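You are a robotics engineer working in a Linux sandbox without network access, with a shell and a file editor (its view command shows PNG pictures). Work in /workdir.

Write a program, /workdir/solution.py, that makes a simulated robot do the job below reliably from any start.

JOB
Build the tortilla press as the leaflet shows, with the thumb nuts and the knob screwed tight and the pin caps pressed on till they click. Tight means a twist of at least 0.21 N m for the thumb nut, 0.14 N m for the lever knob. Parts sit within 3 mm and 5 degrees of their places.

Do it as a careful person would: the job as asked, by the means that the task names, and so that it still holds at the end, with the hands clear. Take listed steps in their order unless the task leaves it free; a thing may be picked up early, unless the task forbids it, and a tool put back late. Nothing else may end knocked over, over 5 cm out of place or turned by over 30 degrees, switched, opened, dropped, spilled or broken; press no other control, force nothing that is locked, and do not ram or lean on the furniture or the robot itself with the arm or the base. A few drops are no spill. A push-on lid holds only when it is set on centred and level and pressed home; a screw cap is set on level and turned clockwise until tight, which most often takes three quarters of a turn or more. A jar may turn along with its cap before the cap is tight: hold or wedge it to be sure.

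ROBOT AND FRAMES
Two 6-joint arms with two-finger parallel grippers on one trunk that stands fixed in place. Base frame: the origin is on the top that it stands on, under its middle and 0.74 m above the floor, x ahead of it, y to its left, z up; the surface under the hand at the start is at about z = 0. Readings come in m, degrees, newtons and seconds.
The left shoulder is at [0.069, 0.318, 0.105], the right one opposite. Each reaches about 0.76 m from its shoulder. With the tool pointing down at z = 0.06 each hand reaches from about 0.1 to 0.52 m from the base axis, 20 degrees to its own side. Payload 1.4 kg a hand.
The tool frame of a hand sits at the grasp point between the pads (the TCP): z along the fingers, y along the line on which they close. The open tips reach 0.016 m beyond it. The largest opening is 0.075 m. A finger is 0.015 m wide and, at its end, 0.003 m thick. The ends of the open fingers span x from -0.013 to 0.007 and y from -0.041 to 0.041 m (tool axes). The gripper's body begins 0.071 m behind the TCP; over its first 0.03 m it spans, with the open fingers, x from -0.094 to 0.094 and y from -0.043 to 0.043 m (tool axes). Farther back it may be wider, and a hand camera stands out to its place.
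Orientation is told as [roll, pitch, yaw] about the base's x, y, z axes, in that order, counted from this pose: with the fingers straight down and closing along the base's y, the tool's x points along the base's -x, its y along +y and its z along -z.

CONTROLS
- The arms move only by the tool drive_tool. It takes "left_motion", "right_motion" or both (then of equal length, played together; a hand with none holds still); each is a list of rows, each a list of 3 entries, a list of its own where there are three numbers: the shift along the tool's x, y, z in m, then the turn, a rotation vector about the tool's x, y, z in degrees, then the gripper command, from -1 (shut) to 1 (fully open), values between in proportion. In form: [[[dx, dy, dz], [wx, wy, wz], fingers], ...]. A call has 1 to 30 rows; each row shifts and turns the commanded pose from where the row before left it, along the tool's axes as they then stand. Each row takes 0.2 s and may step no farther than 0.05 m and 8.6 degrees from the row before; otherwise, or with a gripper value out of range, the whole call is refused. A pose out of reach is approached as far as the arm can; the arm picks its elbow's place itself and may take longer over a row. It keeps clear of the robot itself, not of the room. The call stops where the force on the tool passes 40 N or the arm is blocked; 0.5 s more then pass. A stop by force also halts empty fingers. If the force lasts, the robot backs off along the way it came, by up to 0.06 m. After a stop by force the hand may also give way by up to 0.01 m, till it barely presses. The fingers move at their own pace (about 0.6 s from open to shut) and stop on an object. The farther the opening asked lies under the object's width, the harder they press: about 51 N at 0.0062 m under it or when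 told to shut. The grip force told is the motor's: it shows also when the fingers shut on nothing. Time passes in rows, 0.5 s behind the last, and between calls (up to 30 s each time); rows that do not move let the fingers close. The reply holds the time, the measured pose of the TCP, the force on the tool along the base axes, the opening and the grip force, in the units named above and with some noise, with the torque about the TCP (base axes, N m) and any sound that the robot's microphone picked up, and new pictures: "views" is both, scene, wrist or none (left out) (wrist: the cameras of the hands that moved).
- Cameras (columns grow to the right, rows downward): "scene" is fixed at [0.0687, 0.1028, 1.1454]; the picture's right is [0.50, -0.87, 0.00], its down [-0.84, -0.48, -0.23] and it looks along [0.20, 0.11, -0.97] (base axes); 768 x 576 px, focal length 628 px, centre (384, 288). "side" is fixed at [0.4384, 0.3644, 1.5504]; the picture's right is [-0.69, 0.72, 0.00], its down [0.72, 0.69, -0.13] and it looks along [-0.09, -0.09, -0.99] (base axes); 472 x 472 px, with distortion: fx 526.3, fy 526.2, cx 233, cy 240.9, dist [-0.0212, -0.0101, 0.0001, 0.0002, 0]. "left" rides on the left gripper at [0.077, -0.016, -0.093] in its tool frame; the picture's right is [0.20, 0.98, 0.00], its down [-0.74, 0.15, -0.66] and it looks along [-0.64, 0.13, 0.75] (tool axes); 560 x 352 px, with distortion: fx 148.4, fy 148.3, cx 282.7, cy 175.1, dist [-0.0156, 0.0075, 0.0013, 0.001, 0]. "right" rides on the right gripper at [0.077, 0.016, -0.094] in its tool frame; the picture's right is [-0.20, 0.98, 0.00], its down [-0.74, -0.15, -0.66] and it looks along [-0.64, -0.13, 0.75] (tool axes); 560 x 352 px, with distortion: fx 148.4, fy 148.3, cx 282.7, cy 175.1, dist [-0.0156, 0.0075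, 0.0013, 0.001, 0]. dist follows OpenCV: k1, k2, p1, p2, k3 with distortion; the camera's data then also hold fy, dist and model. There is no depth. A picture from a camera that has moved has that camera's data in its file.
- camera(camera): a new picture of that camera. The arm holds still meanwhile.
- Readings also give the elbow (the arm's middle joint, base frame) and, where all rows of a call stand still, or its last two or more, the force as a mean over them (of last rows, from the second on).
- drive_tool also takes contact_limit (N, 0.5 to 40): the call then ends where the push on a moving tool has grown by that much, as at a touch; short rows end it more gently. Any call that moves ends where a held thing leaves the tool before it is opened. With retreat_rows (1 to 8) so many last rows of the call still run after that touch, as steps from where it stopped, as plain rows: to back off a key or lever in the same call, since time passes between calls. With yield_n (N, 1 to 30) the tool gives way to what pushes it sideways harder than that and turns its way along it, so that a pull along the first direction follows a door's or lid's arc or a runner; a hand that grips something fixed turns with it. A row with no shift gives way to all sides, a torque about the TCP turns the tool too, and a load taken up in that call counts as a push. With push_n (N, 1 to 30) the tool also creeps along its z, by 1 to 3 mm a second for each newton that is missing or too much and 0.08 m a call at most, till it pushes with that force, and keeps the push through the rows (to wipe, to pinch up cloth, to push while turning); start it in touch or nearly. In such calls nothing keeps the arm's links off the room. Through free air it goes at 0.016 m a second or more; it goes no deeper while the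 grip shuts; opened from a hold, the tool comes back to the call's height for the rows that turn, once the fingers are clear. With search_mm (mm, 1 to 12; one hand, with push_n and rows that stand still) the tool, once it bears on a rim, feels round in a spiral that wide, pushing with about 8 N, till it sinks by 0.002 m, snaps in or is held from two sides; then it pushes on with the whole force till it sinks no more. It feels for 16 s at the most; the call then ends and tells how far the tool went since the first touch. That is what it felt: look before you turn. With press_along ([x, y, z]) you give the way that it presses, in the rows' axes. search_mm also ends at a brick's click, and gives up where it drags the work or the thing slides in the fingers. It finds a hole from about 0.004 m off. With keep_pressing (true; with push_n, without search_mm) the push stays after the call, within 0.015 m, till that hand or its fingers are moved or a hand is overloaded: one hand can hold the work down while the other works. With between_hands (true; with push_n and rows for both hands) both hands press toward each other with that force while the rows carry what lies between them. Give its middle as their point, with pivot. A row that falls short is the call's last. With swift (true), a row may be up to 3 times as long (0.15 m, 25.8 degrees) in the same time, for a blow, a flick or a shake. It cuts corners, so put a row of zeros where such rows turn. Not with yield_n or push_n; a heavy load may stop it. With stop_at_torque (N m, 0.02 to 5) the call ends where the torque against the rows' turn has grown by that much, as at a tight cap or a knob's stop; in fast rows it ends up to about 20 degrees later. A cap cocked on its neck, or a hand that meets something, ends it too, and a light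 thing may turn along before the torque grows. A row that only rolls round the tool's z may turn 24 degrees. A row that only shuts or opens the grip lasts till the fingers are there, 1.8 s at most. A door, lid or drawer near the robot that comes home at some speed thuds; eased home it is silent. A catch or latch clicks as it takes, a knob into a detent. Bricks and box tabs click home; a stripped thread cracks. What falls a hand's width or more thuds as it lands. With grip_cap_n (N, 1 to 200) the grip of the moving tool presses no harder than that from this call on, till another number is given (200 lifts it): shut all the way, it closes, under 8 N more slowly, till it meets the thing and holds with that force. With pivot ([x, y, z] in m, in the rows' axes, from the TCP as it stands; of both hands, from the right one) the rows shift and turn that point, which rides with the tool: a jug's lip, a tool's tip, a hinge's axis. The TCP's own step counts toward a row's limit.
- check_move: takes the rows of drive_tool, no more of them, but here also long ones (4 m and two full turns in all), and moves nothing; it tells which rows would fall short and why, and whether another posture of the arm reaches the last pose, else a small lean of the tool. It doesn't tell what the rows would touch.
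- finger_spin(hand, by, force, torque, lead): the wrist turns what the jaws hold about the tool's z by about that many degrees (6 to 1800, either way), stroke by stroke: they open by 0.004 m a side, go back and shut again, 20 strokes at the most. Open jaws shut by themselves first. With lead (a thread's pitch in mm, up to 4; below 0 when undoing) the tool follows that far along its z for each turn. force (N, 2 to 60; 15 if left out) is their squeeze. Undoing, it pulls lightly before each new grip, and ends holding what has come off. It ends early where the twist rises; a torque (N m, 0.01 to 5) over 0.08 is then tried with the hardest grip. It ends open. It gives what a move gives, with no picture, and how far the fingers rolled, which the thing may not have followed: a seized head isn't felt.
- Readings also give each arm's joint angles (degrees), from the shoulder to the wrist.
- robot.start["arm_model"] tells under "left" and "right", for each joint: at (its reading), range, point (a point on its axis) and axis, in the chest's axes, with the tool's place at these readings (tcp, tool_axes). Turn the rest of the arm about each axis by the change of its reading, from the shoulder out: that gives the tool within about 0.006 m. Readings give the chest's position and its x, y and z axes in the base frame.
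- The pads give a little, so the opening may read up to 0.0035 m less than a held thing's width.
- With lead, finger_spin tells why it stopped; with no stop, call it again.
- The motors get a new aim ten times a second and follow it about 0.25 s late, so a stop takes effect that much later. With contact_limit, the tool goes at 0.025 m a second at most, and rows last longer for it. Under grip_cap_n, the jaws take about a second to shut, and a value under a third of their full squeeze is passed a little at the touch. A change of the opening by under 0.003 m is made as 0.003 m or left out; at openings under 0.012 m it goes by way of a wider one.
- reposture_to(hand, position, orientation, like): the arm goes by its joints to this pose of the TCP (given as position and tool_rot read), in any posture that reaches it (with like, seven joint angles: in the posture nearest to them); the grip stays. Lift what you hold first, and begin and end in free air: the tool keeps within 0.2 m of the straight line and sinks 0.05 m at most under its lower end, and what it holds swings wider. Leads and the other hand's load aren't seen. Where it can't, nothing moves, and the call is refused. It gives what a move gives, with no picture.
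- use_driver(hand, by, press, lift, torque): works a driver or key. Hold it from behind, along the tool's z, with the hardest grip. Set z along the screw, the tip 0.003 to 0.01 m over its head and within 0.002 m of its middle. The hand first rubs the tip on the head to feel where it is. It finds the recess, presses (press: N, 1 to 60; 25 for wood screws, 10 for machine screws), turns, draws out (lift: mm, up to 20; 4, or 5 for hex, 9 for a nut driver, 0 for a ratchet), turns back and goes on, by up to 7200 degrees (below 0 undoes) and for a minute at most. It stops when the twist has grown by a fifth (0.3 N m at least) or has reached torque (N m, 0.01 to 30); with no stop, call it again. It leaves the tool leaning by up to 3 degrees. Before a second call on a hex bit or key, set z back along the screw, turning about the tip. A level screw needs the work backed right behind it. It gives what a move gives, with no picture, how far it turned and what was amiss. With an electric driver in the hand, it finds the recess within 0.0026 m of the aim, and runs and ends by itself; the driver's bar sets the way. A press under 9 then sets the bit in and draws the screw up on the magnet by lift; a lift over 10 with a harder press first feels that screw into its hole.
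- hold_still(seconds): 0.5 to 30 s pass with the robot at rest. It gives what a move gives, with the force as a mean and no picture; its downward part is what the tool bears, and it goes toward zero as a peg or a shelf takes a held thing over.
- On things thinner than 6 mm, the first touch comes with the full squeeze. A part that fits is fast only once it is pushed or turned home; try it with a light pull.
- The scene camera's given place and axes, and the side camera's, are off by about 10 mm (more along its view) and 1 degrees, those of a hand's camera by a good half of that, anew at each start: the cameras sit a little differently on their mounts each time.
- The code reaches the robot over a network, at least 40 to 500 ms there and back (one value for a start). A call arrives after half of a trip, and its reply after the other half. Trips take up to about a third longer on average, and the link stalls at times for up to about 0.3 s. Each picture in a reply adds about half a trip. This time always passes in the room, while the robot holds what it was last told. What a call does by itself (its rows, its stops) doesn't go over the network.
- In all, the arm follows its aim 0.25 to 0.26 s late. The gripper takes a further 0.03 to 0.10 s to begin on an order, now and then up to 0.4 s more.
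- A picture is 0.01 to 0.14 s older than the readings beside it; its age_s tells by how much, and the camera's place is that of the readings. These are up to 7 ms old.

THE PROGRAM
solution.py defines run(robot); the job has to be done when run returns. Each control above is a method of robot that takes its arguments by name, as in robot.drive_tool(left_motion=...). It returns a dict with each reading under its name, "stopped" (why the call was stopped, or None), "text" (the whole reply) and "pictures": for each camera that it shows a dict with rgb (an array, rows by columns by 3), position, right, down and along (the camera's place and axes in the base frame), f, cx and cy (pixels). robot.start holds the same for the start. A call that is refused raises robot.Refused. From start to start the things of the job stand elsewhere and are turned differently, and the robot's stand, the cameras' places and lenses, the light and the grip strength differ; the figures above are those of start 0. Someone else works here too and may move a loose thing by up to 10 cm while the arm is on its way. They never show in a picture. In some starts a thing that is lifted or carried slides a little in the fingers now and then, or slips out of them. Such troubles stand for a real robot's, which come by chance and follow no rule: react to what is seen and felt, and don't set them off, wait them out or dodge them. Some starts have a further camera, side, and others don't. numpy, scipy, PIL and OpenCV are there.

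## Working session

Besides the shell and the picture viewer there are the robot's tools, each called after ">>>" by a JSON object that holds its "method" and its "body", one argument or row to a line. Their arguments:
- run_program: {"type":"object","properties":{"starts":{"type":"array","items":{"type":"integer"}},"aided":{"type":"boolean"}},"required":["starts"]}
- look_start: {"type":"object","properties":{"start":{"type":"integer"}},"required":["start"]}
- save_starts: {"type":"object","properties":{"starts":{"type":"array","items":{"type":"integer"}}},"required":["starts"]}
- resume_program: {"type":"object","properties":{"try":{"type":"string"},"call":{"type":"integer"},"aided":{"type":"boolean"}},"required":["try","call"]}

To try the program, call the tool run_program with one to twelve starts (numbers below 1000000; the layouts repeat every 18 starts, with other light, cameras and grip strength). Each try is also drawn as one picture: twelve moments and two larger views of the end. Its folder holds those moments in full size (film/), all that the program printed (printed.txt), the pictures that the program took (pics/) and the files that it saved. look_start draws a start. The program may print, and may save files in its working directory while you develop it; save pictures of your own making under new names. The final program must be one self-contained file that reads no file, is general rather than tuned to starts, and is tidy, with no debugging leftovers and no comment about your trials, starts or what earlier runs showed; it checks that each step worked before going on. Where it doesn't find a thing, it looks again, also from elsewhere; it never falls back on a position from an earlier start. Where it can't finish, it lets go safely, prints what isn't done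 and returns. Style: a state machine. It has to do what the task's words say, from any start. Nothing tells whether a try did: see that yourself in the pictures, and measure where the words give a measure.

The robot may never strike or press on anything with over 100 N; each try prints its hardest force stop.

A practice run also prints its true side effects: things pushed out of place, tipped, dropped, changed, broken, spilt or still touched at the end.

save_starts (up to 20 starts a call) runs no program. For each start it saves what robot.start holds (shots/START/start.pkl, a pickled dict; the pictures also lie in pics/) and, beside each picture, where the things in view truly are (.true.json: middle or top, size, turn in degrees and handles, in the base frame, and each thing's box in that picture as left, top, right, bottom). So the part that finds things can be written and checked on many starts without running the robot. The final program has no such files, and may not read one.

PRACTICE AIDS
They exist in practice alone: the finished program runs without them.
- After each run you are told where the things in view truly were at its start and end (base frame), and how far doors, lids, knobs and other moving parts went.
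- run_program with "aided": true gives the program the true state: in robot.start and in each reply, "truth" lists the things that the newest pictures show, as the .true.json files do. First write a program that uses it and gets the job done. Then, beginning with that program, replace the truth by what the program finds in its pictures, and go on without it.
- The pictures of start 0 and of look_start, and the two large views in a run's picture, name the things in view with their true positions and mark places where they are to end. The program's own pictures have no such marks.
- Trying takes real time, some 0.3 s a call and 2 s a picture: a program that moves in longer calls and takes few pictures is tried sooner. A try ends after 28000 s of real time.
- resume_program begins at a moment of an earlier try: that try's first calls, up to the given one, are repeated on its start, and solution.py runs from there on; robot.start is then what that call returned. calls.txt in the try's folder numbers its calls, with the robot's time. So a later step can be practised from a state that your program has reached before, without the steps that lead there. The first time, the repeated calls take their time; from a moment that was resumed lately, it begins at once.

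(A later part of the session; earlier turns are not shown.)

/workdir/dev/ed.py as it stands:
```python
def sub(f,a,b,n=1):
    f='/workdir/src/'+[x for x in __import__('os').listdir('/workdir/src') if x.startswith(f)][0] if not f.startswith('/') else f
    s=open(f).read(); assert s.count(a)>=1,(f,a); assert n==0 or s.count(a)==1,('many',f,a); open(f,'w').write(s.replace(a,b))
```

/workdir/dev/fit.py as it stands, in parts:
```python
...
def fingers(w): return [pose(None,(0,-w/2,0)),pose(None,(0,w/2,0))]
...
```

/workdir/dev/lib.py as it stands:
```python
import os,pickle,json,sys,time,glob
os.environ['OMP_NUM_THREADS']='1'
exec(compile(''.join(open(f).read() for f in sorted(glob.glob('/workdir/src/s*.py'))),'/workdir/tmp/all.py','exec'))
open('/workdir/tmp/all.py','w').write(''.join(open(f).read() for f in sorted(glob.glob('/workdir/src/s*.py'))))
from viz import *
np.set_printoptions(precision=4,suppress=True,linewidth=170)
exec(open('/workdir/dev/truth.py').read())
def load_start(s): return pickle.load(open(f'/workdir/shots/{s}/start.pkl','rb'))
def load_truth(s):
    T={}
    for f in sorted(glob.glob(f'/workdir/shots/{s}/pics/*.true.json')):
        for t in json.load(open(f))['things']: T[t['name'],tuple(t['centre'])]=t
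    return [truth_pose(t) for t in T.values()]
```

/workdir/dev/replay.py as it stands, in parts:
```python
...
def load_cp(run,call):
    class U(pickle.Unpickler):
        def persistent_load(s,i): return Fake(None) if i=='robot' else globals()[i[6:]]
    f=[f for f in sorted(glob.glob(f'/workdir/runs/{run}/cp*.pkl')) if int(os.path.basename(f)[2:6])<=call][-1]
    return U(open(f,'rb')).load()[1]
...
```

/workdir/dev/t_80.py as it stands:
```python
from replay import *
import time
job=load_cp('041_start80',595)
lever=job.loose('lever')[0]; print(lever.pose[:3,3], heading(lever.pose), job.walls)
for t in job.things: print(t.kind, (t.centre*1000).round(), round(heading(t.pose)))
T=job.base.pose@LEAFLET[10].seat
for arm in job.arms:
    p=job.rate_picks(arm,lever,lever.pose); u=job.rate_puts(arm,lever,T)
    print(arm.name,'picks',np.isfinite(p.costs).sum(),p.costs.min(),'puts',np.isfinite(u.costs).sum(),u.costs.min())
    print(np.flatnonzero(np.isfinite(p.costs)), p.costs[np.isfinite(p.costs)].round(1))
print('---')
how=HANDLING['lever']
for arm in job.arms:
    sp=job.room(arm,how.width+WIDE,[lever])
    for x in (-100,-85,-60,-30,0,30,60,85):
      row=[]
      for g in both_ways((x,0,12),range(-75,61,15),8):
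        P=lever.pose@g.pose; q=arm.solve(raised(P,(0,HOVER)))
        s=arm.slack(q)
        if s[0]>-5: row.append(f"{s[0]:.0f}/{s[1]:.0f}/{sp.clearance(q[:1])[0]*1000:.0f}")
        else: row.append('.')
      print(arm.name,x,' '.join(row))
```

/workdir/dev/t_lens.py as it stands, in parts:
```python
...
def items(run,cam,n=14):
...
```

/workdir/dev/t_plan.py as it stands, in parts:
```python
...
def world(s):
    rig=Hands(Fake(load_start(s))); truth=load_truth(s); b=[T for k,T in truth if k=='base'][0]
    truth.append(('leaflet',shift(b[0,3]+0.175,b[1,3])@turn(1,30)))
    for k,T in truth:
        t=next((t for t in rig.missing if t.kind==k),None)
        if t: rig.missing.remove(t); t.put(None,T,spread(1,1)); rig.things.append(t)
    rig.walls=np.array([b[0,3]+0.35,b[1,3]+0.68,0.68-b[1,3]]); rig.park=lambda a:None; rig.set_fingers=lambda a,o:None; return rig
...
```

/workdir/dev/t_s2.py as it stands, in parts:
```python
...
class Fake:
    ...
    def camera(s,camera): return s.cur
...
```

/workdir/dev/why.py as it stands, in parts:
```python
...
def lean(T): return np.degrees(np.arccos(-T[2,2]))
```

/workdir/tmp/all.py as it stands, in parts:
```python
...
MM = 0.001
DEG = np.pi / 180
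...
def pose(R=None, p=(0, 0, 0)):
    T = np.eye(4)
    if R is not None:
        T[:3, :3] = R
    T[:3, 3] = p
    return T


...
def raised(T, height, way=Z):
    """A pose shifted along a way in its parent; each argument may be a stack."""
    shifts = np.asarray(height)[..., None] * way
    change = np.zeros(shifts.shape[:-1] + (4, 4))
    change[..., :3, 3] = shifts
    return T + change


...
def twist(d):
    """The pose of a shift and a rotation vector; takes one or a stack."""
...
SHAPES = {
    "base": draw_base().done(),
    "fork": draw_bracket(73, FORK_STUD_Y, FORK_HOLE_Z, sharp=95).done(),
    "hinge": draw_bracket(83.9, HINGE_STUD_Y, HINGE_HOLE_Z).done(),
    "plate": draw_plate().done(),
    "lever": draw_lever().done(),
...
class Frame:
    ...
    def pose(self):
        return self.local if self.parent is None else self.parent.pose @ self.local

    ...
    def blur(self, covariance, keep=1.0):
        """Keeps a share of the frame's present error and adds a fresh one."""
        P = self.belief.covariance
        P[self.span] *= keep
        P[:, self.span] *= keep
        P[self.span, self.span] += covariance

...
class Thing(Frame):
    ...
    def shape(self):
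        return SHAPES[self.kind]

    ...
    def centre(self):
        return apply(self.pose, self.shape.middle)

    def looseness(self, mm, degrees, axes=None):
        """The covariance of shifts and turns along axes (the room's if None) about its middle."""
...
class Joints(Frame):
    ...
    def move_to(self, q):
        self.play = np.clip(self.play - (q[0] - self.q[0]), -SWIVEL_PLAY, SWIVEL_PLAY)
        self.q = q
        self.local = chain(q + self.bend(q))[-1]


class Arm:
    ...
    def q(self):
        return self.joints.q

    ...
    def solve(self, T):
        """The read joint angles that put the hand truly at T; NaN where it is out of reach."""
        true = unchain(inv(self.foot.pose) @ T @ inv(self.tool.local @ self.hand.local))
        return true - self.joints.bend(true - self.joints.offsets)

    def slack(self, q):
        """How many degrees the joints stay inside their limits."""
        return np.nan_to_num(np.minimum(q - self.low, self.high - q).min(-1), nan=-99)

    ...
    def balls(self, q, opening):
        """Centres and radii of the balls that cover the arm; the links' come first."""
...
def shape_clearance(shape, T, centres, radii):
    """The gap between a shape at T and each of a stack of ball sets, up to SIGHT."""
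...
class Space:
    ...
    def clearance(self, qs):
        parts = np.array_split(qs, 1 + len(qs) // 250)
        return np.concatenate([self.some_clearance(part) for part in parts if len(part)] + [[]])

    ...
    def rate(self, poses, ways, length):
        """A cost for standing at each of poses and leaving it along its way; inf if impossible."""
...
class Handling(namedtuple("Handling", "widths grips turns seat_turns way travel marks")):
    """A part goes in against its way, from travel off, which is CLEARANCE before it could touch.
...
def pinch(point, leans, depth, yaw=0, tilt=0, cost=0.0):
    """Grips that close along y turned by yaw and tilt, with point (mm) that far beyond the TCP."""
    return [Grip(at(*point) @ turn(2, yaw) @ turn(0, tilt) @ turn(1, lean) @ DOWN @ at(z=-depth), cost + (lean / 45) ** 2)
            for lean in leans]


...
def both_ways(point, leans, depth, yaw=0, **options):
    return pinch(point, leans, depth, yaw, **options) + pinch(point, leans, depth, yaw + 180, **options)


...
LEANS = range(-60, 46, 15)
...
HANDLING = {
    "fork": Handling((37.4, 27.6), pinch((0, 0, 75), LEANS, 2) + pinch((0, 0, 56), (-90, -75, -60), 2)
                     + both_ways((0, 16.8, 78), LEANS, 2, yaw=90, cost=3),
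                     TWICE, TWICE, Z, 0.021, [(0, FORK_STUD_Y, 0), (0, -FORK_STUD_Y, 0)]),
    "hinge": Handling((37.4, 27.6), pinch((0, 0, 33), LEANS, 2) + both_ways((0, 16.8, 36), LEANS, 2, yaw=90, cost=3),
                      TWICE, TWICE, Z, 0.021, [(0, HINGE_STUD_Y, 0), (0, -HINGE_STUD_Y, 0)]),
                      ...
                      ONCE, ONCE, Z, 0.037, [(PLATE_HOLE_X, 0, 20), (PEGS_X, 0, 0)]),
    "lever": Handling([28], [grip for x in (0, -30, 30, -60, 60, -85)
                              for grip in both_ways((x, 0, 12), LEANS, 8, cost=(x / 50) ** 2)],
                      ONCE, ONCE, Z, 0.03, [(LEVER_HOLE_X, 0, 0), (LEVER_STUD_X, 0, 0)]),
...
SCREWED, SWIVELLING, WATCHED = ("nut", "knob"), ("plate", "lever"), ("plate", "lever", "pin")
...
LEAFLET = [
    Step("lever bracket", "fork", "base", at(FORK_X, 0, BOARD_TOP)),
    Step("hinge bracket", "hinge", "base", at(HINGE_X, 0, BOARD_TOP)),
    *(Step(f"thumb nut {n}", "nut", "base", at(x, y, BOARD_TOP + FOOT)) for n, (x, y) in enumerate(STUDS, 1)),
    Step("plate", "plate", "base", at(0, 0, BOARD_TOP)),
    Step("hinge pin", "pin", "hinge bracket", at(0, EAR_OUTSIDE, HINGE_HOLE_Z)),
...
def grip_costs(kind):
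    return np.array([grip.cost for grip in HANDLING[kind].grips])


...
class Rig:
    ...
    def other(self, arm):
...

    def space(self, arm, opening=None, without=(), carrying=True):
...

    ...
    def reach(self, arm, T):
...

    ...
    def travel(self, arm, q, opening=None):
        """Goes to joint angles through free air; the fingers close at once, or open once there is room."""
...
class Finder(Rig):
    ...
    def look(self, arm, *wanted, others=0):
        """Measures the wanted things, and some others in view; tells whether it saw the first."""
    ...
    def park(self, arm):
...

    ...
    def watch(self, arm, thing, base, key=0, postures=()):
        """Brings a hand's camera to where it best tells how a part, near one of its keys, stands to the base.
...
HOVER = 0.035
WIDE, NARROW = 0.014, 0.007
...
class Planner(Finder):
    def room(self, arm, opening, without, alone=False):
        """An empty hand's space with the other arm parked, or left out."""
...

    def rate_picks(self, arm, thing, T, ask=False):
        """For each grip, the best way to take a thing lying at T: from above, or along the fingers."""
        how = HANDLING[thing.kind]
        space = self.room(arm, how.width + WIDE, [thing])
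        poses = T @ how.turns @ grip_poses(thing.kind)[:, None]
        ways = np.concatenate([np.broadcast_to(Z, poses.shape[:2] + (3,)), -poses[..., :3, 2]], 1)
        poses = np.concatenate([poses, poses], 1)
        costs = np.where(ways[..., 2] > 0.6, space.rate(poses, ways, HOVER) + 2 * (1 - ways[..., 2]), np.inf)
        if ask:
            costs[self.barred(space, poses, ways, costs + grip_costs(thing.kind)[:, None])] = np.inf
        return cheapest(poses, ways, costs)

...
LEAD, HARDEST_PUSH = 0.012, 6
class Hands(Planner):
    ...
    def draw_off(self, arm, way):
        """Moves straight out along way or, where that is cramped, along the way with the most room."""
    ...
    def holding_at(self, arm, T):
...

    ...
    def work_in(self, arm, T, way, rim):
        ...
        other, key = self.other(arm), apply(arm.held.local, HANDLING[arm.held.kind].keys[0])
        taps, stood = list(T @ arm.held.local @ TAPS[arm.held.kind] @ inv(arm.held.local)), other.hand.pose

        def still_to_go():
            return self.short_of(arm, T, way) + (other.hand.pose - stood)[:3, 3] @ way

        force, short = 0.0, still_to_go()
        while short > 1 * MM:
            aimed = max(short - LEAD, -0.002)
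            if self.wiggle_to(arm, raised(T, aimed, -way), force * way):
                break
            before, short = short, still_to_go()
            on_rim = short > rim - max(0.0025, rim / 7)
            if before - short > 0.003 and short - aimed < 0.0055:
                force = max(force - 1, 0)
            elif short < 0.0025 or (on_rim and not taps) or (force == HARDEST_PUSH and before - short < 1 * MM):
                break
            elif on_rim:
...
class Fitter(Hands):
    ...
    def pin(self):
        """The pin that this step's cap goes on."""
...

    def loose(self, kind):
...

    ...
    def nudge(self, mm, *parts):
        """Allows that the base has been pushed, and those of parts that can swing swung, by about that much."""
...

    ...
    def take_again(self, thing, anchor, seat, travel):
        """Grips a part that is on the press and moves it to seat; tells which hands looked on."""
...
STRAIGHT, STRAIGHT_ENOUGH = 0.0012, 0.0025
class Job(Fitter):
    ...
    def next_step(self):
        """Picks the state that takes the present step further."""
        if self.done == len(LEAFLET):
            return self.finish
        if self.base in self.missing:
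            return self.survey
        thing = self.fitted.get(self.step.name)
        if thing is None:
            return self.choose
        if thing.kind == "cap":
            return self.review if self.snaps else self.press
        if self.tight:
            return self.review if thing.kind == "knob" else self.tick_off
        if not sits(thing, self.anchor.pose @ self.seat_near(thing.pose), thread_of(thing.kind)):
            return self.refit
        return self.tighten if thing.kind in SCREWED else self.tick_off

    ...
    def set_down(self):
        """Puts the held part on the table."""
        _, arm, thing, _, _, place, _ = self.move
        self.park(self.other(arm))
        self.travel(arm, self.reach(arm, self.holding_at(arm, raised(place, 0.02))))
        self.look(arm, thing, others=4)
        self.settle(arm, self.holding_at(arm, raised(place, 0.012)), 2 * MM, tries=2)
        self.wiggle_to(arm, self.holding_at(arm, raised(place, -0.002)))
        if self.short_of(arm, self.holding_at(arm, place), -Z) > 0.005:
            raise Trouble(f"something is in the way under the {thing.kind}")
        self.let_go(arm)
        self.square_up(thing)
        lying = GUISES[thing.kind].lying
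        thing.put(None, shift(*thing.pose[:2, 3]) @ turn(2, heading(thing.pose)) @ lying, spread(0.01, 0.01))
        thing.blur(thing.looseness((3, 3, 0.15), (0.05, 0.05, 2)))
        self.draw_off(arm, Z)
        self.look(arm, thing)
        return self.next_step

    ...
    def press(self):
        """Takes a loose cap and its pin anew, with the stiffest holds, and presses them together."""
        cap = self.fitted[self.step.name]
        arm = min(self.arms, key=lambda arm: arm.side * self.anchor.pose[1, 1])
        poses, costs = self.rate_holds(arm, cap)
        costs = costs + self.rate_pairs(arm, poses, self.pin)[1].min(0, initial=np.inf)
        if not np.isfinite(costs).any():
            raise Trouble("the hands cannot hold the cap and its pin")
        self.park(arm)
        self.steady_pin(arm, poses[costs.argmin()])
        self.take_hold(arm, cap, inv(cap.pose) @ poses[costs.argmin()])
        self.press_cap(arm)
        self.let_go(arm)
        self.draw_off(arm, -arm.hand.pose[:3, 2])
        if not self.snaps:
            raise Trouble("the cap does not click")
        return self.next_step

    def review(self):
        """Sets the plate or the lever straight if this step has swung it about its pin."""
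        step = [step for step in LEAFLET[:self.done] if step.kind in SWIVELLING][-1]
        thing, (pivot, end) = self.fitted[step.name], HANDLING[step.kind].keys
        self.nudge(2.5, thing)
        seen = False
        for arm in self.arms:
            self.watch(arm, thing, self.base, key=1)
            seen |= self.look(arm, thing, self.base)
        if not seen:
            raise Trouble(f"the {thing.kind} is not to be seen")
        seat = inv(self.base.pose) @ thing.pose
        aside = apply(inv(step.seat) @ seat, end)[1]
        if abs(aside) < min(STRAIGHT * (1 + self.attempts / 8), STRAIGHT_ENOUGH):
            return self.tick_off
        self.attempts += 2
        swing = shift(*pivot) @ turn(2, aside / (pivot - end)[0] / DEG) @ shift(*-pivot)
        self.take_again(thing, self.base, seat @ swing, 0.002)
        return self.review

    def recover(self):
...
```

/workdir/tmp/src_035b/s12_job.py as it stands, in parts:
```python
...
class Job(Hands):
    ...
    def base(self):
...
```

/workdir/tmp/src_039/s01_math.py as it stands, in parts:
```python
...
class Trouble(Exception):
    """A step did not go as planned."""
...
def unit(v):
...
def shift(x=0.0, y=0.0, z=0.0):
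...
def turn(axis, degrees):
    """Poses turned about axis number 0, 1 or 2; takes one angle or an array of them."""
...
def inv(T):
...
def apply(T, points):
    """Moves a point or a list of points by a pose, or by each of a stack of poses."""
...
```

View /workdir/runs/041_start80/film.png

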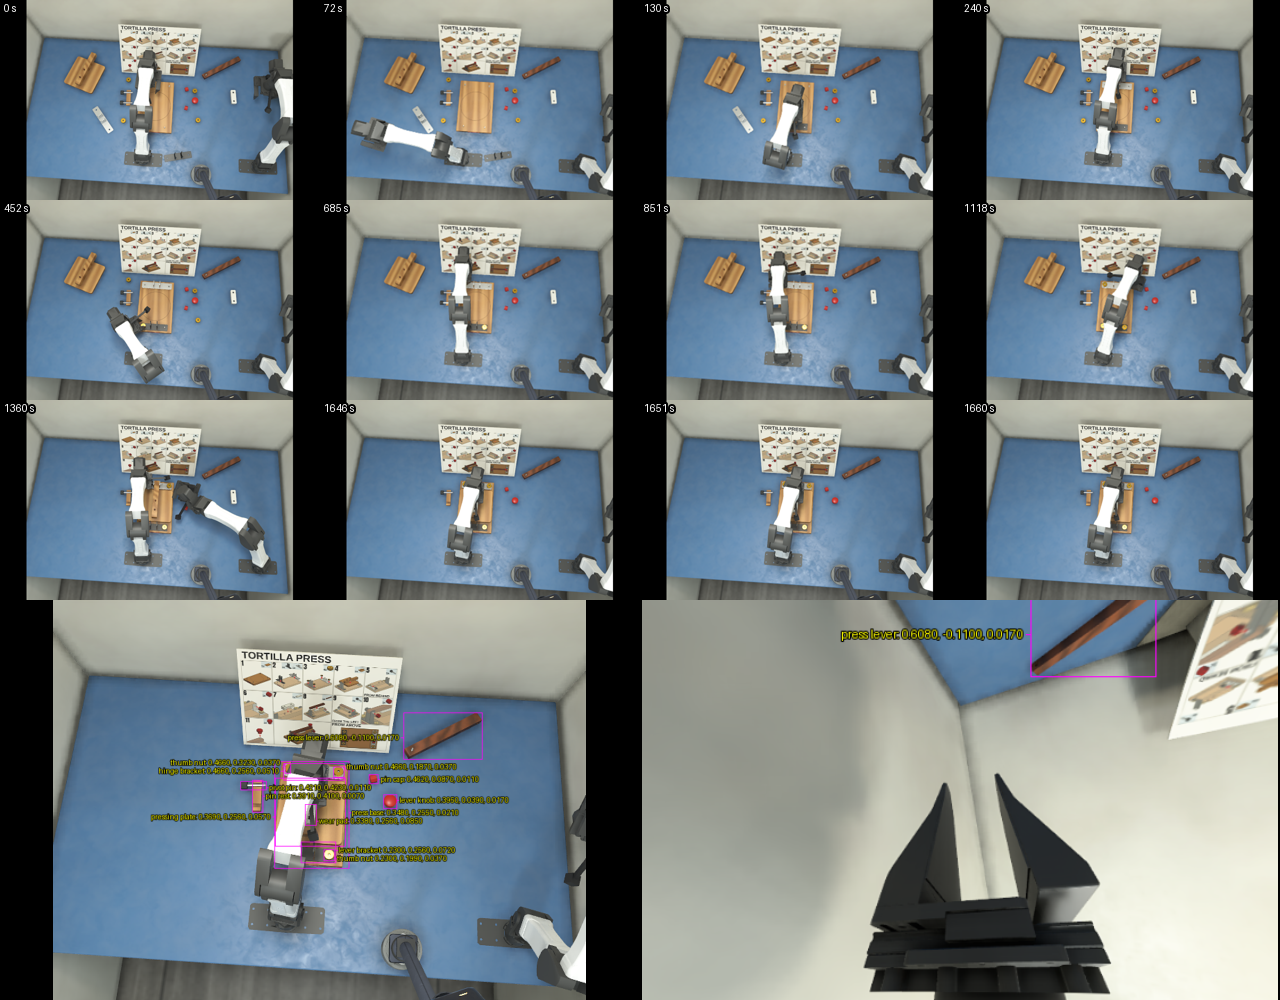

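```bash
cd /workdir/dev; cat t_plan.py; cat t_s2.py | head -40; cat x16.py hook.py
```

```text
from t_s2 import *
def world(s):
    rig=Hands(Fake(load_start(s))); truth=load_truth(s); b=[T for k,T in truth if k=='base'][0]
    truth.append(('leaflet',shift(b[0,3]+0.175,b[1,3])@turn(1,30)))
    for k,T in truth:
        t=next((t for t in rig.missing if t.kind==k),None)
        if t: rig.missing.remove(t); t.put(None,T,spread(1,1)); rig.things.append(t)
    rig.walls=np.array([b[0,3]+0.35,b[1,3]+0.68,0.68-b[1,3]]); rig.park=lambda a:None; rig.set_fingers=lambda a,o:None; return rig
def lean(T): return np.degrees(np.arccos(-T[2,2]))
if __name__=='__main__':
  for s in map(int,sys.argv[1:]):
    rig=world(s); fitted={'base':next(t for t in rig.things if t.kind=='base')}; out=[]; t0=time.time()
    for st in LEAFLET:
        T=fitted[st.anchor].pose@st.seat; loose=[t for t in rig.things if t.kind==st.kind and t not in fitted.values()]
        pin=fitted[st.name[:-3]+'pin'] if st.kind=='cap' else None; o=st.kind+':'
        try:
            for n in range(3):
                P0={t:t.pose for t in loose}; m=rig.plan_move(loose,T,pin); m.thing.local=m.place; o+=f"{'~' if m.is_relay else ''}{m.arm.name[0].upper()}{m.cost:.1f}"+('/' if m.way[2]<0.999 else ''); g=rig.space(m.arm,HANDLING[st.kind].width+WIDE).zone_gap(m.arm.solve(raised(P0[m.thing]@m.grip,np.array([0,HOVER]),m.way))).min(); o+=f'<{g/MM:.0f}>' if g<0.022 else ''
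                if not m.is_relay: break
            th=m.thing; th.local=T
        except Trouble: o+='FAIL'; th=loose[0]; th.local=T
        fitted[st.name]=th
        if st.kind in SCREWED:
            try: p=rig.plan_strokes(th,T); o+=f"({p.arm.name[0]}{p.sweep}@{lean(p.grip):.0f})"
            except Trouble: o+='(NOTURN)'
        out.append(o)
    print(s,f'{time.time()-t0:.0f}s',*out,flush=True)
from lib import *
class Fake:
    def __init__(s,st): s.start=st
    def camera(s,camera): return s.cur
    def check_move(s,**k): s.asked=getattr(s,'asked',0)+1; return {'text':'ok'}
def report(rig,truth,tag,t0,verbose=True):
    out=[]; used=set()
    b=[t for t in rig.things if t.kind=='base']; tb=[t for k,t in truth if k=='base'][0]
    for t in rig.things:
        if t.kind=='leaflet': out.append(f"leaflet@{((t.centre-tb[:3,3])/MM).round()[:2].astype(int).tolist()},{heading(t.pose):.0f},{np.degrees(np.arctan2(t.pose[0,2],t.pose[2,2])):.0f}"); continue
        d,i=min((norm(apply(T,t.shape.middle)-t.centre) if k==t.kind else 9,i) for i,(k,T) in enumerate(truth))
        per=180 if t.kind in('hinge','fork','pad','rest') else 360
        e=(heading(t.pose)-heading(truth[i][1])+per/2)%per-per/2 if t.kind not in('nut','knob') else 0
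        if d>0.045 or i in used: out.append(f'FALSE {t.kind}@{(t.centre[:2]/MM).round()}')
        elif abs(e)>12 or (verbose and t.kind in TWO_ENDED): out.append(f"{t.kind}:{e:.0f}/p{t.proof:.0f}")
        used.add(i)
    print(tag,f'{time.time()-t0:.0f}s','missing',' '.join(t.kind for t in rig.missing),'|',*out,'walls',(rig.walls/MM).round().astype(int).tolist(),'base y',round(tb[1,3]/MM),flush=True)
def see(rig,c,r):
    rig.robot.cur=r
    if c in SIDES: a=rig.arms[c=='right']; p=rig.wrist_picture(a); v=a.camera
    else: p=rig.picture(c); v=rig.fixed_cameras[c]
    rig.scan(p,v); return p,v
def draw(rig,p,v,k=1):
    im=cv2.resize(p.rgb[...,::-1],None,fx=k,fy=k,interpolation=cv2.INTER_CUBIC)
    for t in rig.things:
        U=inv(v.pose)@t.pose; i,_=p.outline(t.shape,U,rig.screen(v,[t]),gap=2)
        for u in p.project(apply(U,t.shape.points[i])): cv2.circle(im,(int((u[0]+.5)*k),int((u[1]+.5)*k)),0,(0,255,0),-1)
        c=apply(U,t.shape.middle); u=p.project(c)
        if p.shows(c,u): cv2.putText(im,t.kind,(int(u[0]*k)+6,int(u[1]*k)-6),0,0.4,(0,255,255),1)
    w=rig.walls; line=np.vstack([np.linspace(a,b,200) for a,b in(((0,w[1],0),(w[0],w[1],0)),((w[0],w[1],0),(w[0],-w[2],0)),((w[0],-w[2],0),(0,-w[2],0)))]); c=apply(inv(v.pose),line); u=p.project(c)
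    for x in u[p.shows(c,u)]: cv2.circle(im,(int(x[0]*k),int(x[1]*k)),1,(0,0,255),-1)
    return im
if __name__=='__main__':
  ims=[]
  for s in map(int,sys.argv[1:]):
    st=load_start(s); rig=Finder(Fake(st)); truth=load_truth(s); t0=time.time()
    for c in('scene','side','left','right'):
        if c in st['pictures']:
            p,v=see(rig,c,st)
            if c=='scene': ps=p
# whole job with checkpoints at each tick_off / survey end
def _wrap(name):
    f=getattr(Job,name)
    def g(self):
        L('STATE',name,self.step.name); t0=time.process_time()
        try: r=f(self)
        except Trouble as e:
            L('TROUBLE',e); DEV['troubles']=DEV.get('troubles',0)+1
            if DEV['troubles']>=TROUBLES: L('ABORT'); checkpoint(self,self,'abort'); return None
            raise
        if DEV['calls']>CALLS: L('ABORT calls'); return None
        if name=='choose': m=self.move; L('MOVE',m.arm.name,round(m.cost,2),'relay' if m.is_relay else '',m.thing.centre/MM,'way',m.way,'grip',mmdeg(m.grip).round(0),f'{time.process_time()-t0:.1f}s')
        if name in('tick_off','survey','set_down','tighten') or (name=='fit' and self.step.kind in SCREWED+('cap',)): checkpoint(self,self,f'{name} done={self.done}')
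        if name=='finish': self.picture('scene'); [self.picture(a.name) for a in self.arms]
        if name=='tick_off' and self.done>=LAST: return None
        return r
    setattr(Job,name,g)
for _n in 'survey tick_off choose fetch set_down fit refit tighten press review recover finish give_up'.split(): _wrap(_n)
def _after(cls,name,report):
    f=getattr(cls,name)
    def g(self,*a,**k):
        t0=time.process_time(); r=f(self,*a,**k); report(self,r,time.process_time()-t0,*a,**k); return r
    setattr(cls,name,g)
_after(Finder,'watch',lambda s,r,t,arm,*a,**k:L('WATCH',arm.name,r,(inv(s.base.pose)@arm.camera.pose)[:3,3]/MM,f'{t:.1f}s'))
_after(Hands,'short_of',lambda s,r,t,arm,T,way:L('WORK',round(r/MM,1),mmdeg(inv(T@arm.held.local)@arm.held.pose)))
_after(Hands,'work_in',lambda s,r,t,*a:L('SHORT',round(r/MM,1)))
_after(Fitter,'screw',lambda s,r,t,th,arm,ax,g,sw:L('SCREWED',arm.name,sw,'lean',round(np.degrees(np.arccos(-g[2,2])))))
_after(Hands,'stroke',lambda s,r,t,arm,th,*a:L('STROKE',a[-1],r[0],round(heading(r[1])),r[1][:3,3]/MM,'left',round(s.thread_left(th)/MM,1)))
_after(Fitter,'take_again',lambda s,r,t,thing,*a:L('RETAKEN',thing.kind))
_sits=sits
def sits(thing,T,above=0.0):
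    r=_sits(thing,T,above); k=HANDLING[thing.kind].keys; who=sys._getframe(1).f_code.co_name
    if who in('insert','check_seat') or not r: L('SITS',who,r,round(norm(apply(inv(T)@thing.pose,k)-k).max()/MM,1),mmdeg(inv(T)@thing.pose))
    return r
_look=Finder.look
def look(self,arm,*w,**k):
    r=_look(self,arm,*w,**k)
    if sys._getframe(1).f_code.co_name=='review':
        st=[s for s in LEAFLET if s.kind==w[0].kind][0]; L('ASIDE',arm.name,r,apply(inv(self.base.pose@st.seat)@w[0].pose,HANDLING[st.kind].keys)[:,1]/MM)
    return r
Finder.look=look
def run(robot):
    job=restore(robot)
    if job is None: job=Job(robot); state=job.survey
    else:
        if 'base' not in vars(job):
            job.base=job.fitted['base']; job.snaps=0; job.tight=False
            for n,a in(('wear pad','plate'),('knob','lever')):
                if n in job.fitted: job.fitted[n].hand_to(job.fitted[a])
        job.attempts=0; state=job.next_step
        if job.done==len(LEAFLET): job.done-=1; job.tight=True
    try: job.run(state)
    except Exception:
        import traceback; traceback.print_exc(file=_LOG); _LOG.flush(); raise

# ======================= development hook =======================
import os,sys,pickle,time,glob
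np.set_printoptions(precision=2,suppress=True,linewidth=200)
_LOG=open('log.txt','w') if 'runs' in os.getcwd() else sys.stdout
DEV=dict(calls=0,pic=0,last=None,im=None,t=0)
def L(*a):
    print(f"[{DEV['calls']} {DEV['t']:.0f}s]",*a,file=_LOG); _LOG.flush()
def mmdeg(T): d=untwist(T); return np.r_[d[:3]/MM,d[3:]/DEG]
_call=Rig.call
def call(self,control,**kw):
    DEV['calls']+=1
    p0=[a.hand.pose for a in self.arms]; r=_call(self,control,**kw); DEV['t']=r['t']
    if 'views' in kw:
        i=int('right_motion' in kw); a=self.arms[i]; _save_view(self,a.name,r); L('picture',a.name,f'crept {apart(p0[i],a.hand.pose)[0]/MM:.1f}',r['stopped'] or '')
    else:
        s=control
        for a in self.arms:
            if a.name+'_motion' in kw or kw.get('hand')==a.name:
                s+=f" {a.name[0]} n={len(kw.get(a.name+'_motion',[]))} p={a.hand.pose[:3,3]/MM} lag={(a.as_read(a.q)[:3,3]-a.as_read(a.aim-(a.command(a.q)-a.q))[:3,3])/MM} dq={a.q-a.aim} F={r[a.name+'_wrist_force']} M={r[a.name+'_wrist_torque']} w={a.width/MM:.1f}/{r[a.name+'_finger_force']}"
                with open('joints.txt','a') as f: print(a.name,len(kw.get(a.name+'_motion',[])),-sum(f[2][2] for f in a.joints.load)/9.81,int(a.aim_known),*a.q,*a.aim,*r[a.name+'_wrist_force'],*r[a.name+'_wrist_torque'],file=f)
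        extra=[l for l in r['text'].split('\n') if not l.startswith(('left_','right_','left joints allow','right joints allow','t:','chest','stops so far'))]
        L(s,{k:v for k,v in kw.items() if 'motion' not in k and control!='reposture_to'} or '',r['stopped'] or '',' | '.join(extra)[:300])
    return r
Rig.call=call
def _save_view(self,camera,r):
    with open(f"view{DEV['calls']:04d}.pkl",'wb') as f: pickle.dump(dict(camera=camera,data={k:v for k,v in r['pictures'][camera].items() if k!='rgb'},truth=r.get('truth'),arms={a.name:(a.q,a.width,a.camera.pose,a.hand.pose,a.held and self.things.index(a.held)) for a in self.arms},things=[(t.kind,t.pose,t.parent is not None) for t in self.things]),f)
    DEV['truth']=r.get('truth')
def picture(self,camera):
    DEV['calls']+=1; r=self.robot.camera(camera=camera); _save_view(self,camera,r); return Picture(r['pictures'][camera])
Rig.picture=picture
def _flush():
    if DEV['im'] is not None: cv2.imwrite(DEV['name'],DEV['im'][...,::-1],[cv2.IMWRITE_JPEG_QUALITY,88])
_observe=Rig.observe
_fit_shape=fit_shape
def fit_shape(*a):
    f=_fit_shape(*a); DEV.setdefault('fits',[]).append(f); DEV['args']=a; return f
def observe(self,picture,viewer,thing,*a,**k):
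    before=inv(viewer.pose)@thing.pose; t0=time.process_time(); DEV['fits']=[]
    fit=_observe(self,picture,viewer,thing,*a,**k); raw=fit or DEV['fits'][0]; _,shape,_,_,hidden=DEV['args']
    T=inv(viewer.pose)@thing.pose
    if DEV['last'] is not picture:
        DEV['last']=picture; DEV['im']=cv2.resize(picture.rgb,None,fx=2,fy=2,interpolation=cv2.INTER_CUBIC); DEV['name']=f"ov{DEV['calls']:04d}_{picture.size[0]}.jpg"
    U=T if fit or not raw else before@twist(raw.offset)
    i,_=picture.outline(shape,U,hidden,gap=2)
    for u in picture.project(apply(U,shape.rounded(i,inv(U)[:3,3]))): cv2.circle(DEV['im'],(int((u[0]*2+.5)*8),int((u[1]*2+.5)*8)),5,(0,255,0) if fit else (255,0,255),-1,cv2.LINE_AA,3)
    _flush()
    P=self.belief.relation(viewer,thing)[2]
    L('   see',thing.kind,('OK' if fit is DEV['fits'][0] else 'MOVED') if fit else 'NO',' '.join(f'{r.score:.2f}/{r.size:.0f}' if r else '-' for r in DEV['fits']),'d',mmdeg(inv(before)@U).round(1),'sd',np.sqrt(np.diag(P))/np.r_[[MM]*3,[DEG]*3],f'{time.process_time()-t0:.2f}s')
    return fit
Rig.observe=observe
def _aided_things(rig,leaflet=None):
    for t in rig.robot.start['truth']:
        k,T=truth_pose(t)
        if k!='leaflet': add_thing(rig,k,T)
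    if leaflet: add_thing(rig,'leaflet',shift(*leaflet[:2])@turn(2,leaflet[2])@shift(-0.0965)@turn(1,27),8)
def add_thing(rig,k,T,mm=2):
    th=Thing(rig.belief,k,T,spread(0.01,0.01)); th.blur(th.looseness((mm,mm,0.15),(0.05,0.05,mm*0.6))); rig.things.append(th); return th
def truth_report(rig,*kinds):
    for t in rig.reply.get('truth',[]):
        k,T=truth_pose(t)
        if k in kinds: L('TRUTH',{a:b for a,b in t.items() if a not in('box',)})
class _P(pickle.Pickler):
    def persistent_id(self,o):
        if o is DEV.get('robot'): return 'robot'
        if isinstance(o,type) and globals().get(o.__name__) is o and o.__module__==__name__: return 'class:'+o.__name__
        return None
class _U(pickle.Unpickler):
    def persistent_load(self,i): return DEV['robot'] if i=='robot' else globals()[i[6:]]
def checkpoint(obj,rig,tag=''):
    rig.call('hold_still',seconds=0.5); DEV['robot']=rig.robot; keep=rig.reply; rig.reply={k:v for k,v in keep.items() if k!='pictures'}
    with open(f"cp{DEV['calls']:04d}_{DEV['t']:.2f}.pkl",'wb') as f: _P(f).dump((DEV['calls'],obj))
    rig.reply=keep; L('CHECKPOINT',tag)
def restore(robot):
    if robot.start['t']<0.5: return None
    DEV['robot']=robot; start=os.getcwd().split('_')[-1]
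    files=sorted(f for f in glob.glob(f"/workdir/runs/*_{start}/cp*.pkl") if abs(float(f.split('_')[-1][:-4])-robot.start['t'])<0.011)
    DEV['calls'],obj=_U(open(files[-1],'rb')).load(); [setattr(a.joints,'load',[]) for a in obj.arms if not isinstance(a.joints.load,list)]; L('restored',files[-1]); return obj
_drive=Rig.drive
def drive(self,plans,**o):
    q0={a:(a.q.copy(),a.aim.copy()) for a in plans}
    st=_drive(self,plans,**o)
    if st and 'torque' not in st:
        for a,p in plans.items():
            L('PLAN from',q0[a][0].round(1),'now',a.q.round(1)); [L('  row',i+1,x[0].round(1),(a.as_read(x[0])[:3,3]/MM).round(0)) for i,x in enumerate(p[:30])]
    return st
Rig.drive=drive
_forget=Finder.forget
def forget(self,t): L('FORGET',t.kind,t.centre/MM); _forget(self,t)
Finder.forget=forget
_scan=Finder.scan
def scan(self,*a,**k):
    before=list(self.missing); t0=time.process_time(); _scan(self,*a,**k)
    L('SCAN found',[(t.kind,(t.centre[:2]/MM).round().tolist()) for t in self.things if t in before],'missing',[t.kind for t in self.missing],f'{time.process_time()-t0:.1f}s')
Finder.scan=scan

_permits=Rig.permits
def permits(self,arm,qs):
    DEV['calls']+=1; r=self.robot.check_move(**{arm.name+'_motion':rows_for(arm,[(q,arm.opening) for q in qs])}); L('ASK',arm.name,qs[-1].round(),r['text'][:120]); return 'fall short' not in r['text']
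Rig.permits=permits
```

```bash
cd /workdir/dev; export OMP_NUM_THREADS=1; cat > t_pick.py <<'E'
from t_plan import *
def miscal(rig,rng):
    for a in rig.arms:
        a.foot.local=a.mount@twist(rng.normal(0,1,6)*np.r_[7*MM,7*MM,3*MM,0.7*DEG,0.7*DEG,0.5*DEG])
        a.joints.offsets=rng.normal(0,1,6)*(0.5,1,1.5,2.5,2,3.5); a.joints.move_to(a.q)
        a.camera.local=a.camera.local@twist(rng.normal(0,1,6)*np.r_[3.5*MM,4.5*MM,9*MM,0,0,0])
if __name__=='__main__':
  for s in range(18):
    rng=np.random.default_rng(s); res={}
    for n in range(8):
        rig=world(s); miscal(rig,rng)
        for i,t in enumerate(rig.things):
            if t.kind in HANDLING:
                c=min((rig.rate_picks(a,t,t.pose).costs+grip_costs(t.kind)).min() for a in rig.arms)
                res.setdefault((i,t.kind),[]).append(c)
    print(s,*[f"{k}@{(rig.things[i].centre[:2]/MM).round().astype(int).tolist()}:{np.median(c):.1f}/{np.isinf(c).sum()}" for (i,k),c in res.items() if max(c)>5.5],flush=True)
E
time python t_pick.py
```

```text
0
1 pad@[147, -260]:5.5/0
2
3
4
5
6
7
8 plate@[533, 668]:2.3/1 lever@[608, -110]:2.5/2
9
10
11
12
13 nut@[509, 155]:inf/8
14
15
16
17
real	3m38.375s
user	3m37.610s
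sys	0m0.342s
```

```bash
cd /workdir/dev; export OMP_NUM_THREADS=1; ls ../runs | grep -E "start(13|31|49|67|85)$"; bash sum.sh 038 49 2>/dev/null | head -8; cat > t_pick2.py <<'E'
from t_pick import *
def why(sp,q):
    c,r=sp.arm.balls(q[None],sp.opening); out={'table':(c[...,2]-r).min()}
    for sh,T in sp.solids: 
        k=([k for k,v in SHAPES.items() if v is sh] or ['STAND'])[0]; f=2 if k=='STAND' else 0; out[k]=min(out.get(k,1),shape_clearance(sh,T,c[:,f:],r[f:])[0])
    k=min(out,key=out.get); return f"{k[:4]}{out[k]/MM:.0f}"
s,kind=int(sys.argv[1]),sys.argv[2]
rng=np.random.default_rng(s)
for n in range(8):
    rig=world(s); miscal(rig,rng)
    t=max((t for t in rig.things if t.kind==kind),key=lambda t:t.centre[0]); how=HANDLING[kind]
    c=min((rig.rate_picks(a,t,t.pose).costs+grip_costs(t.kind)).min() for a in rig.arms)
    if np.isinf(c):
        print('case',n,t.centre, [x.centre for x in rig.things if x.kind=='leaflet'])
        for arm in rig.arms:
            sp=rig.room(arm,how.width+WIDE,[t]); rows=[]
            for g in how.grips:
                for U in how.turns:
                    P=t.pose@U@g.pose; q=arm.solve(raised(P,(0,HOVER))); sl=arm.slack(q)
                    if sl[0]>-3: rows.append((sp.clearance(q[:1])[0],f"x{g.pose[0,3]/MM:.0f} lean{lean(P):.0f} sl{sl[0]:.0f}/{sl[1]:.0f} {why(sp,q[0])}"))
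            print(arm.name,[r[1] for r in sorted(rows,reverse=True)[:6]])
E
python t_pick2.py 8 lever; python t_pick2.py 8 plate; python t_pick2.py 13 nut | head -3
```

```text
007_start13
008_start13
009_start13
010_start13
011_start13
012_start13
013_start13
014_start13
015_start13
016_start13
017_start13
018_start13
019_start13
020_start13
021_start13
024_start13
025_start13
026_start13
027_start13
028_start13
032_start13
033_start13
034_start13
038_start49
== 038_start49 [855 2298s]

  26 FORGET hinge [196.42 383.11  24.81]
    32:R0.2 s0.0/0.6 L0.6 [leverB] 61:L0.3 s0.7/1.0 L0.9 [hingeB] 105:R0.0 s-0.7/0.9 L0.9 T108x22 L0.2 [nut 1] 196:L0.0 s-0.8/1.0 L1.0 T132x18 L1.2 [nut 2] 281:L0.0 s-0.4x5/0.6 L0.7 T180x14 L0.1 [nut 3] 361:R0.6 s-0.7/1.1 L1.4 T180x14 L0.4 [nut 4] 422:L0.1 s0.3x7/1.0 L1.0 [plate] 456:L1.1 s0.4x7/1.2 L1.8 [hinge pin] 493:R3.9 s1.5/1.9 (snap) L1.0 a0.16 a0.26 [hinge cap] 542:R0.1 s0.8/0.8 L0.8 [wear pad] 571:R0.5 s1.7x6/2.3 L0.8 [lever] 616:L0.9 s0.8x12/1.8 L1.4 [lever pin] 665:R1.8 s2.3/2.7 (snap) L2.0 a1.61 a1.39 s-0.2/1.3 RETAKEN a-0.74 a-0.23 [lever cap] 735:R0.5 s0.4/0.8 L0.7 T132x18 L0.2 a-2.62 a-2.65 s0.9/1.0 RETAKEN a0.39 a0.43 [knob] FINISH
case 4 [ 0.608  -0.11    0.0167] [array([0.6015, 0.255 , 0.1313])]
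left ['x66 lean45 sl20/11 nut0', 'x7 lean60 sl21/16 tabl-28', 'x37 lean60 sl38/34 tabl-28', 'x67 lean60 sl51/47 tabl-28']
right []
case 7 [ 0.608  -0.11    0.0167] [array([0.6015, 0.255 , 0.1313])]
left ['x66 lean45 sl27/20 nut-2', 'x7 lean60 sl27/23 tabl-33', 'x37 lean60 sl42/39 tabl-33', 'x67 lean60 sl54/51 tabl-33']
right []
case 4 [0.533  0.668  0.0314] [array([0.6015, 0.255 , 0.1313])]
left ['x-17 lean42 sl-1/-1 tabl21', 'x-6 lean42 sl-2/-2 tabl21', 'x-17 lean36 sl-1/-5 tabl20', 'x-6 lean36 sl-2/-99 tabl20', 'x5 lean54 sl9/-99 tabl7', 'x-6 lean54 sl12/-99 tabl7']
right []
case 0 [0.509  0.155  0.0078] [array([0.5635, 0.042 , 0.1313])]
left ['x-7 lean45 sl54/58 leaf-4', 'x-6 lean36 sl66/68 leaf-6', 'x-6 lean36 sl69/64 leaf-7', 'x-7 lean45 sl57/61 leaf-7', 'x3 lean18 sl3/3 leaf-8', 'x-6 lean36 sl65/69 leaf-8']
right ['x-7 lean45 sl12/-99 base-12', 'x-8 lean54 sl2/-99 rest-12', 'x-7 lean45 sl4/-99 leaf-14', 'x-7 lean45 sl28/20 base-15', 'x-7 lean45 sl35/29 base-15', 'x-7 lean45 sl36/30 base-15']
```

```bash
cd /workdir/dev; export OMP_NUM_THREADS=1; awk 'NR%25==0' ../tmp/mem.txt | head -20; cp -r ../src ../tmp/src_041
python - <<'E'
from ed import *
sub('s07','''"lever": Handling([28], [grip for x in (0, -30, 30, -60, 60, -85)
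                              for grip in both_ways((x, 0, 12), LEANS, 8, cost=(x / 50) ** 2)],''',
'''"lever": Handling([28], [grip for x in (0, -30, 30, -60, 60) for grip in both_ways((x, 0, 12), LEANS, 8, cost=(x / 50) ** 2)]
                      + [grip for x in (-85, 85) for grip in both_ways((x, 0, 14), range(-52, 46, 7), 8, cost=3.5)],''')
sub('s10','''        ways = np.concatenate([np.broadcast_to(Z, poses.shape[:2] + (3,)), -poses[..., :3, 2]], 1)
        poses = np.concatenate([poses, poses], 1)
        costs = np.where(ways[..., 2] > 0.6, space.rate(poses, ways, HOVER) + 2 * (1 - ways[..., 2]), np.inf)
''','''        backs = unit(np.maximum(-poses[..., :3, 2], (-1, -1, 0.65)))
        poses, ways = np.concatenate([poses, poses], 1), np.concatenate([np.broadcast_to(Z, backs.shape), backs], 1)
        costs = space.rate(poses, ways, HOVER) + 2 * (1 - ways[..., 2])
''')
sub('s10','from above, or along the fingers."""','from above, or about along the fingers."""')
sub('s11','''            aimed = max(short - LEAD, -0.002)
''','''            aimed = max(short - LEAD, 0 if arm.held.kind in SWIVELLING else -0.002)
''')
sub('s12','''        if thing is None:
            return self.choose
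        if thing.kind == "cap":''','''        if thing is None:
            return self.review if self.step.kind == "pin" else self.choose
        if thing.kind == "cap":''')
sub('s12','''        """Sets the plate or the lever straight if this step has swung it about its pin."""
        step = [step for step in LEAFLET[:self.done] if step.kind in SWIVELLING][-1]
        thing, (pivot, end) = self.fitted[step.name], HANDLING[step.kind].keys
        self.nudge(2.5, thing)
        seen = False
        for arm in self.arms:
            self.watch(arm, thing, self.base, key=1)
            seen |= self.look(arm, thing, self.base)
        if not seen:
            raise Trouble(f"the {thing.kind} is not to be seen")
        seat = inv(self.base.pose) @ thing.pose
        aside = apply(inv(step.seat) @ seat, end)[1]
        if abs(aside) < min(STRAIGHT * (1 + self.attempts / 8), STRAIGHT_ENOUGH):
            return self.tick_off
        self.attempts += 2
        swing = shift(*pivot) @ turn(2, aside / (pivot - end)[0] / DEG) @ shift(*-pivot)
        self.take_again(thing, self.base, seat @ swing, 0.002)
        return self.review
''','''        """Sets the plate or the lever right: its hole before the pin goes in, and its free end afterwards."""
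        step = [step for step in LEAFLET[:self.done] if step.kind in SWIVELLING][-1]
        thing, (pivot, end), pinned = self.fitted[step.name], HANDLING[step.kind].keys, self.step.kind != "pin"
        self.nudge(2.5, thing)
        thing.blur(thing.looseness((0.01 if pinned else 2, 0.01, 0.01), 0.01))
        seen = False
        for arm in self.arms:
            self.watch(arm, thing, self.base, key=int(pinned))
            seen |= self.look(arm, thing, self.base)
        if not seen:
            raise Trouble(f"the {thing.kind} is not to be seen")
        seat = inv(self.base.pose) @ thing.pose
        (along, _, _), (_, aside, _) = apply(inv(step.seat) @ seat, (pivot, end)) - (pivot, end)
        if abs(aside if pinned else along) < min(STRAIGHT * (1 + self.attempts / 8), STRAIGHT_ENOUGH):
            return self.tick_off if pinned else self.choose
        self.attempts += 2
        swing = shift(*pivot) @ turn(2, aside / (pivot - end)[0] / DEG) @ shift(*-pivot)
        self.take_again(thing, self.base, seat @ swing if pinned else step.seat, 0.002)
        return self.review
''')
sub('s12','''                self.draw_off(arm, -arm.hand.pose[:3, 2])
        for arm in self.arms:
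            if arm.held:
''','''                self.draw_off(arm, -arm.hand.pose[:3, 2])
        for arm in self.arms + self.arms[:1]:
            with suppress(Trouble):
                if not arm.held:
                    self.park(arm)
        for arm in self.arms:
            if arm.held:
''')
sub('s12','''        _, arm, thing, _, _, place, _ = self.move
        self.park(self.other(arm))
        self.travel(arm, self.reach(arm, self.holding_at(arm, raised(place, 0.02))))''','''        _, arm, thing, _, _, place, _ = self.move
        self.travel(arm, self.reach(arm, self.holding_at(arm, raised(place, 0.02))))''')
E
grep -n "def apply" -A8 ../src/s01_math.py; cat build.sh; cat lib.py | head -30
```

```text
16:25 1886 2097 1.89 21 206
16:31 1927 2057 0.52 21 206
16:38 1956 2028 0.96 21 214
16:44 1947 2036 1.60 21 209
16:50 1804 2180 1.27 19 220
16:56 919 3065 0.81 8 214
17:03 601 3383 0.09 4 214
17:09 563 3421 0.14 3 213
17:15 567 3417 0.01 3 213
17:21 542 3441 0.05 3 213
17:28 410 3574 0.10 1 26
17:34 510 3474 0.81 2 114
87:def apply(T, points):
88-    """Moves a point or a list of points by a pose, or by each of a stack of poses."""
89-    points = np.asarray(points, float)
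90-    origin = T[..., :3, 3] if points.ndim == 1 else T[..., None, :3, 3]
91-    return points @ np.swapaxes(T[..., :3, :3], -1, -2) + origin
92-
93-
94-def twist(d):
95-    """The pose of a shift and a rotation vector; takes one or a stack."""
#!/bin/bash
# usage: build.sh [dev files...]  -> solution.py = src + hook + dev files ; no args = final
cd /workdir
cat src/s*.py > solution.py
if [ $# -gt 0 ]; then cat dev/truth.py dev/hook.py >> solution.py; for f in "$@"; do cat dev/$f >> solution.py; done; fi
python -m py_compile solution.py && wc -l solution.py
import os,pickle,json,sys,time,glob
os.environ['OMP_NUM_THREADS']='1'
exec(compile(''.join(open(f).read() for f in sorted(glob.glob('/workdir/src/s*.py'))),'/workdir/tmp/all.py','exec'))
open('/workdir/tmp/all.py','w').write(''.join(open(f).read() for f in sorted(glob.glob('/workdir/src/s*.py'))))
from viz import *
np.set_printoptions(precision=4,suppress=True,linewidth=170)
exec(open('/workdir/dev/truth.py').read())
def load_start(s): return pickle.load(open(f'/workdir/shots/{s}/start.pkl','rb'))
def load_truth(s):
    T={}
    for f in sorted(glob.glob(f'/workdir/shots/{s}/pics/*.true.json')):
        for t in json.load(open(f))['things']: T[t['name'],tuple(t['centre'])]=t
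    return [truth_pose(t) for t in T.values()]
```

```bash
cd /workdir/dev; export OMP_NUM_THREADS=1; python t_80.py | sed -n '/picks/p;/---/q'; python t_pick2.py 8 lever; python t_pick2.py 8 plate; (python t_plan.py 8 0 2 &  python t_plan.py 6 14 15; wait)
```

```text
left picks 1 1.471099670076029 puts 29 0.0023222465019420353
right picks 0 inf puts 0 inf
6 6s fork:R0.1 hinge:R0.5 nut:R0.0(r132@9) nut:L0.0(l84@9) nut:L0.2(l132@27) nut:R0.2(r180@9) plate:L2.5/ pin:L1.1 cap:R3.8 pad:R0.2 lever:~R0.8R0.4 pin:L0.9 cap:R2.2 knob:R0.4(r108@30)
8 8s fork:L0.2 hinge:L0.3 nut:L0.0(l120@18) nut:L0.0(l156@18) nut:L0.0(l180@9) nut:L0.1/(l180@9) plate:~L3.0L0.1 pin:L0.4 cap:R6.0 pad:~R0.6L0.2 lever:~L4.1L0.6 pin:L0.3 cap:R5.1 knob:L0.1(l132@15)
0 4s fork:L4.0/ hinge:L3.4 nut:L0.0(l132@18) nut:L0.0(l144@18) nut:L0.0(l180@9) nut:L0.7<17>(l180@9) plate:L0.0/ pin:L0.5 cap:R7.3 pad:L0.1 lever:L1.5 pin:L0.4 cap:R3.4 knob:L0.1(l132@30)
14 8s fork:L0.1 hinge:L0.3 nut:L0.1(l144@27) nut:L0.1(l156@18) nut:L0.1(l180@9) nut:L1.4<15>(l180@9) plate:L0.0 pin:L0.4 cap:R6.4 pad:L0.1 lever:~R1.3/L0.2 pin:L0.3 cap:~L3.4R3.3 knob:L0.1(l132@30)
2 5s fork:L0.2 hinge:~L1.2/L3.4 nut:L0.1(l120@27) nut:L0.0(l156@18) nut:L0.0(l180@9) nut:R0.7(l144@18) plate:L0.1 pin:L0.6 cap:R5.9 pad:R2.6 lever:L0.2 pin:L0.6 cap:R2.0 knob:~R1.1L0.4(l132@30)
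15 6s fork:R0.4 hinge:L3.9 nut:R0.0(r132@9) nut:L0.0(l108@0) nut:L0.0(l180@9) nut:R0.0(r180@9) plate:L0.4 pin:L1.1 cap:R4.0 pad:R0.2 lever:R0.3 pin:L0.9 cap:R2.5 knob:R0.5(r132@30)
```

```bash
cd /workdir/dev; export OMP_NUM_THREADS=1; grep -n "LEVER\|def draw_lever" -A0 ../src/s02_shapes.py | head; cat > t_80b.py <<'E'
from replay import *
job=load_cp('041_start80',595)
lever=job.loose('lever')[0]; arm=job.arms[0]; sp=job.room(arm,HANDLING['lever'].width+WIDE,[lever])
def why(sp,q):
    c,r=sp.arm.balls(q[None],sp.opening); out={'table':(c[...,2]-r).min()}
    for sh,T in sp.solids: 
        k=([k for k,v in SHAPES.items() if v is sh] or ['STAND'])[0]; f=2 if k=='STAND' else 0; out[k]=min(out.get(k,1),shape_clearance(sh,T,c[:,f:],r[f:])[0])
    k=min(out,key=out.get); return f"{k[:4]}{out[k]/MM:.0f}"
for x in (60,85,100,110):
    row=[]
    for l in range(-52,-15,5):
        P=lever.pose@pinch((x,0,14),[l],8,yaw=180)[0].pose; q=arm.solve(P); s=arm.slack(q)
        row.append(f"{l}:{s:.0f}/{why(sp,q)}/{sp.rate(P,-P[:3,2],HOVER):.1f}" if s>-5 else '.')
    print(x,*row)
E
python t_80b.py
```

```text
151:LEVER_HOLE_X, LEVER_HOLE_Z, LEVER_TOP, LEVER_STUD_X, LEVER_STUD_TOP = -110.0, 11.0, 22.0, 106.5, 33.0
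--
192:def draw_lever():
193:    shape = Shape().prism(oblong(0.4, LEVER_TOP + 0.2, -123.5, 123.5, 5), -14, 14, "y", fillet=0.5)
--
195:        shape.circle(4.3, (LEVER_HOLE_Z, LEVER_HOLE_X), side * 14, side, "y")
196:    return stud(shape, (LEVER_STUD_X, 0), LEVER_TOP, LEVER_STUD_TOP)
60 -52:39/tabl-15/inf -47:27/tabl-3/inf -42:9/tabl4/0.0 . . . . .
85 -52:49/tabl-15/inf -47:40/cap-10/inf -42:29/cap-5/inf -37:11/cap4/0.3 . . . .
100 -52:55/cap-24/inf -47:47/cap-24/inf -42:37/cap-13/inf -37:24/cap-2/inf -32:-5/tabl4/inf . . .
110 -52:58/cap-32/inf -47:50/cap-25/inf -42:41/cap-13/inf -37:30/cap-2/inf -32:13/tabl4/0.0 . . .
```

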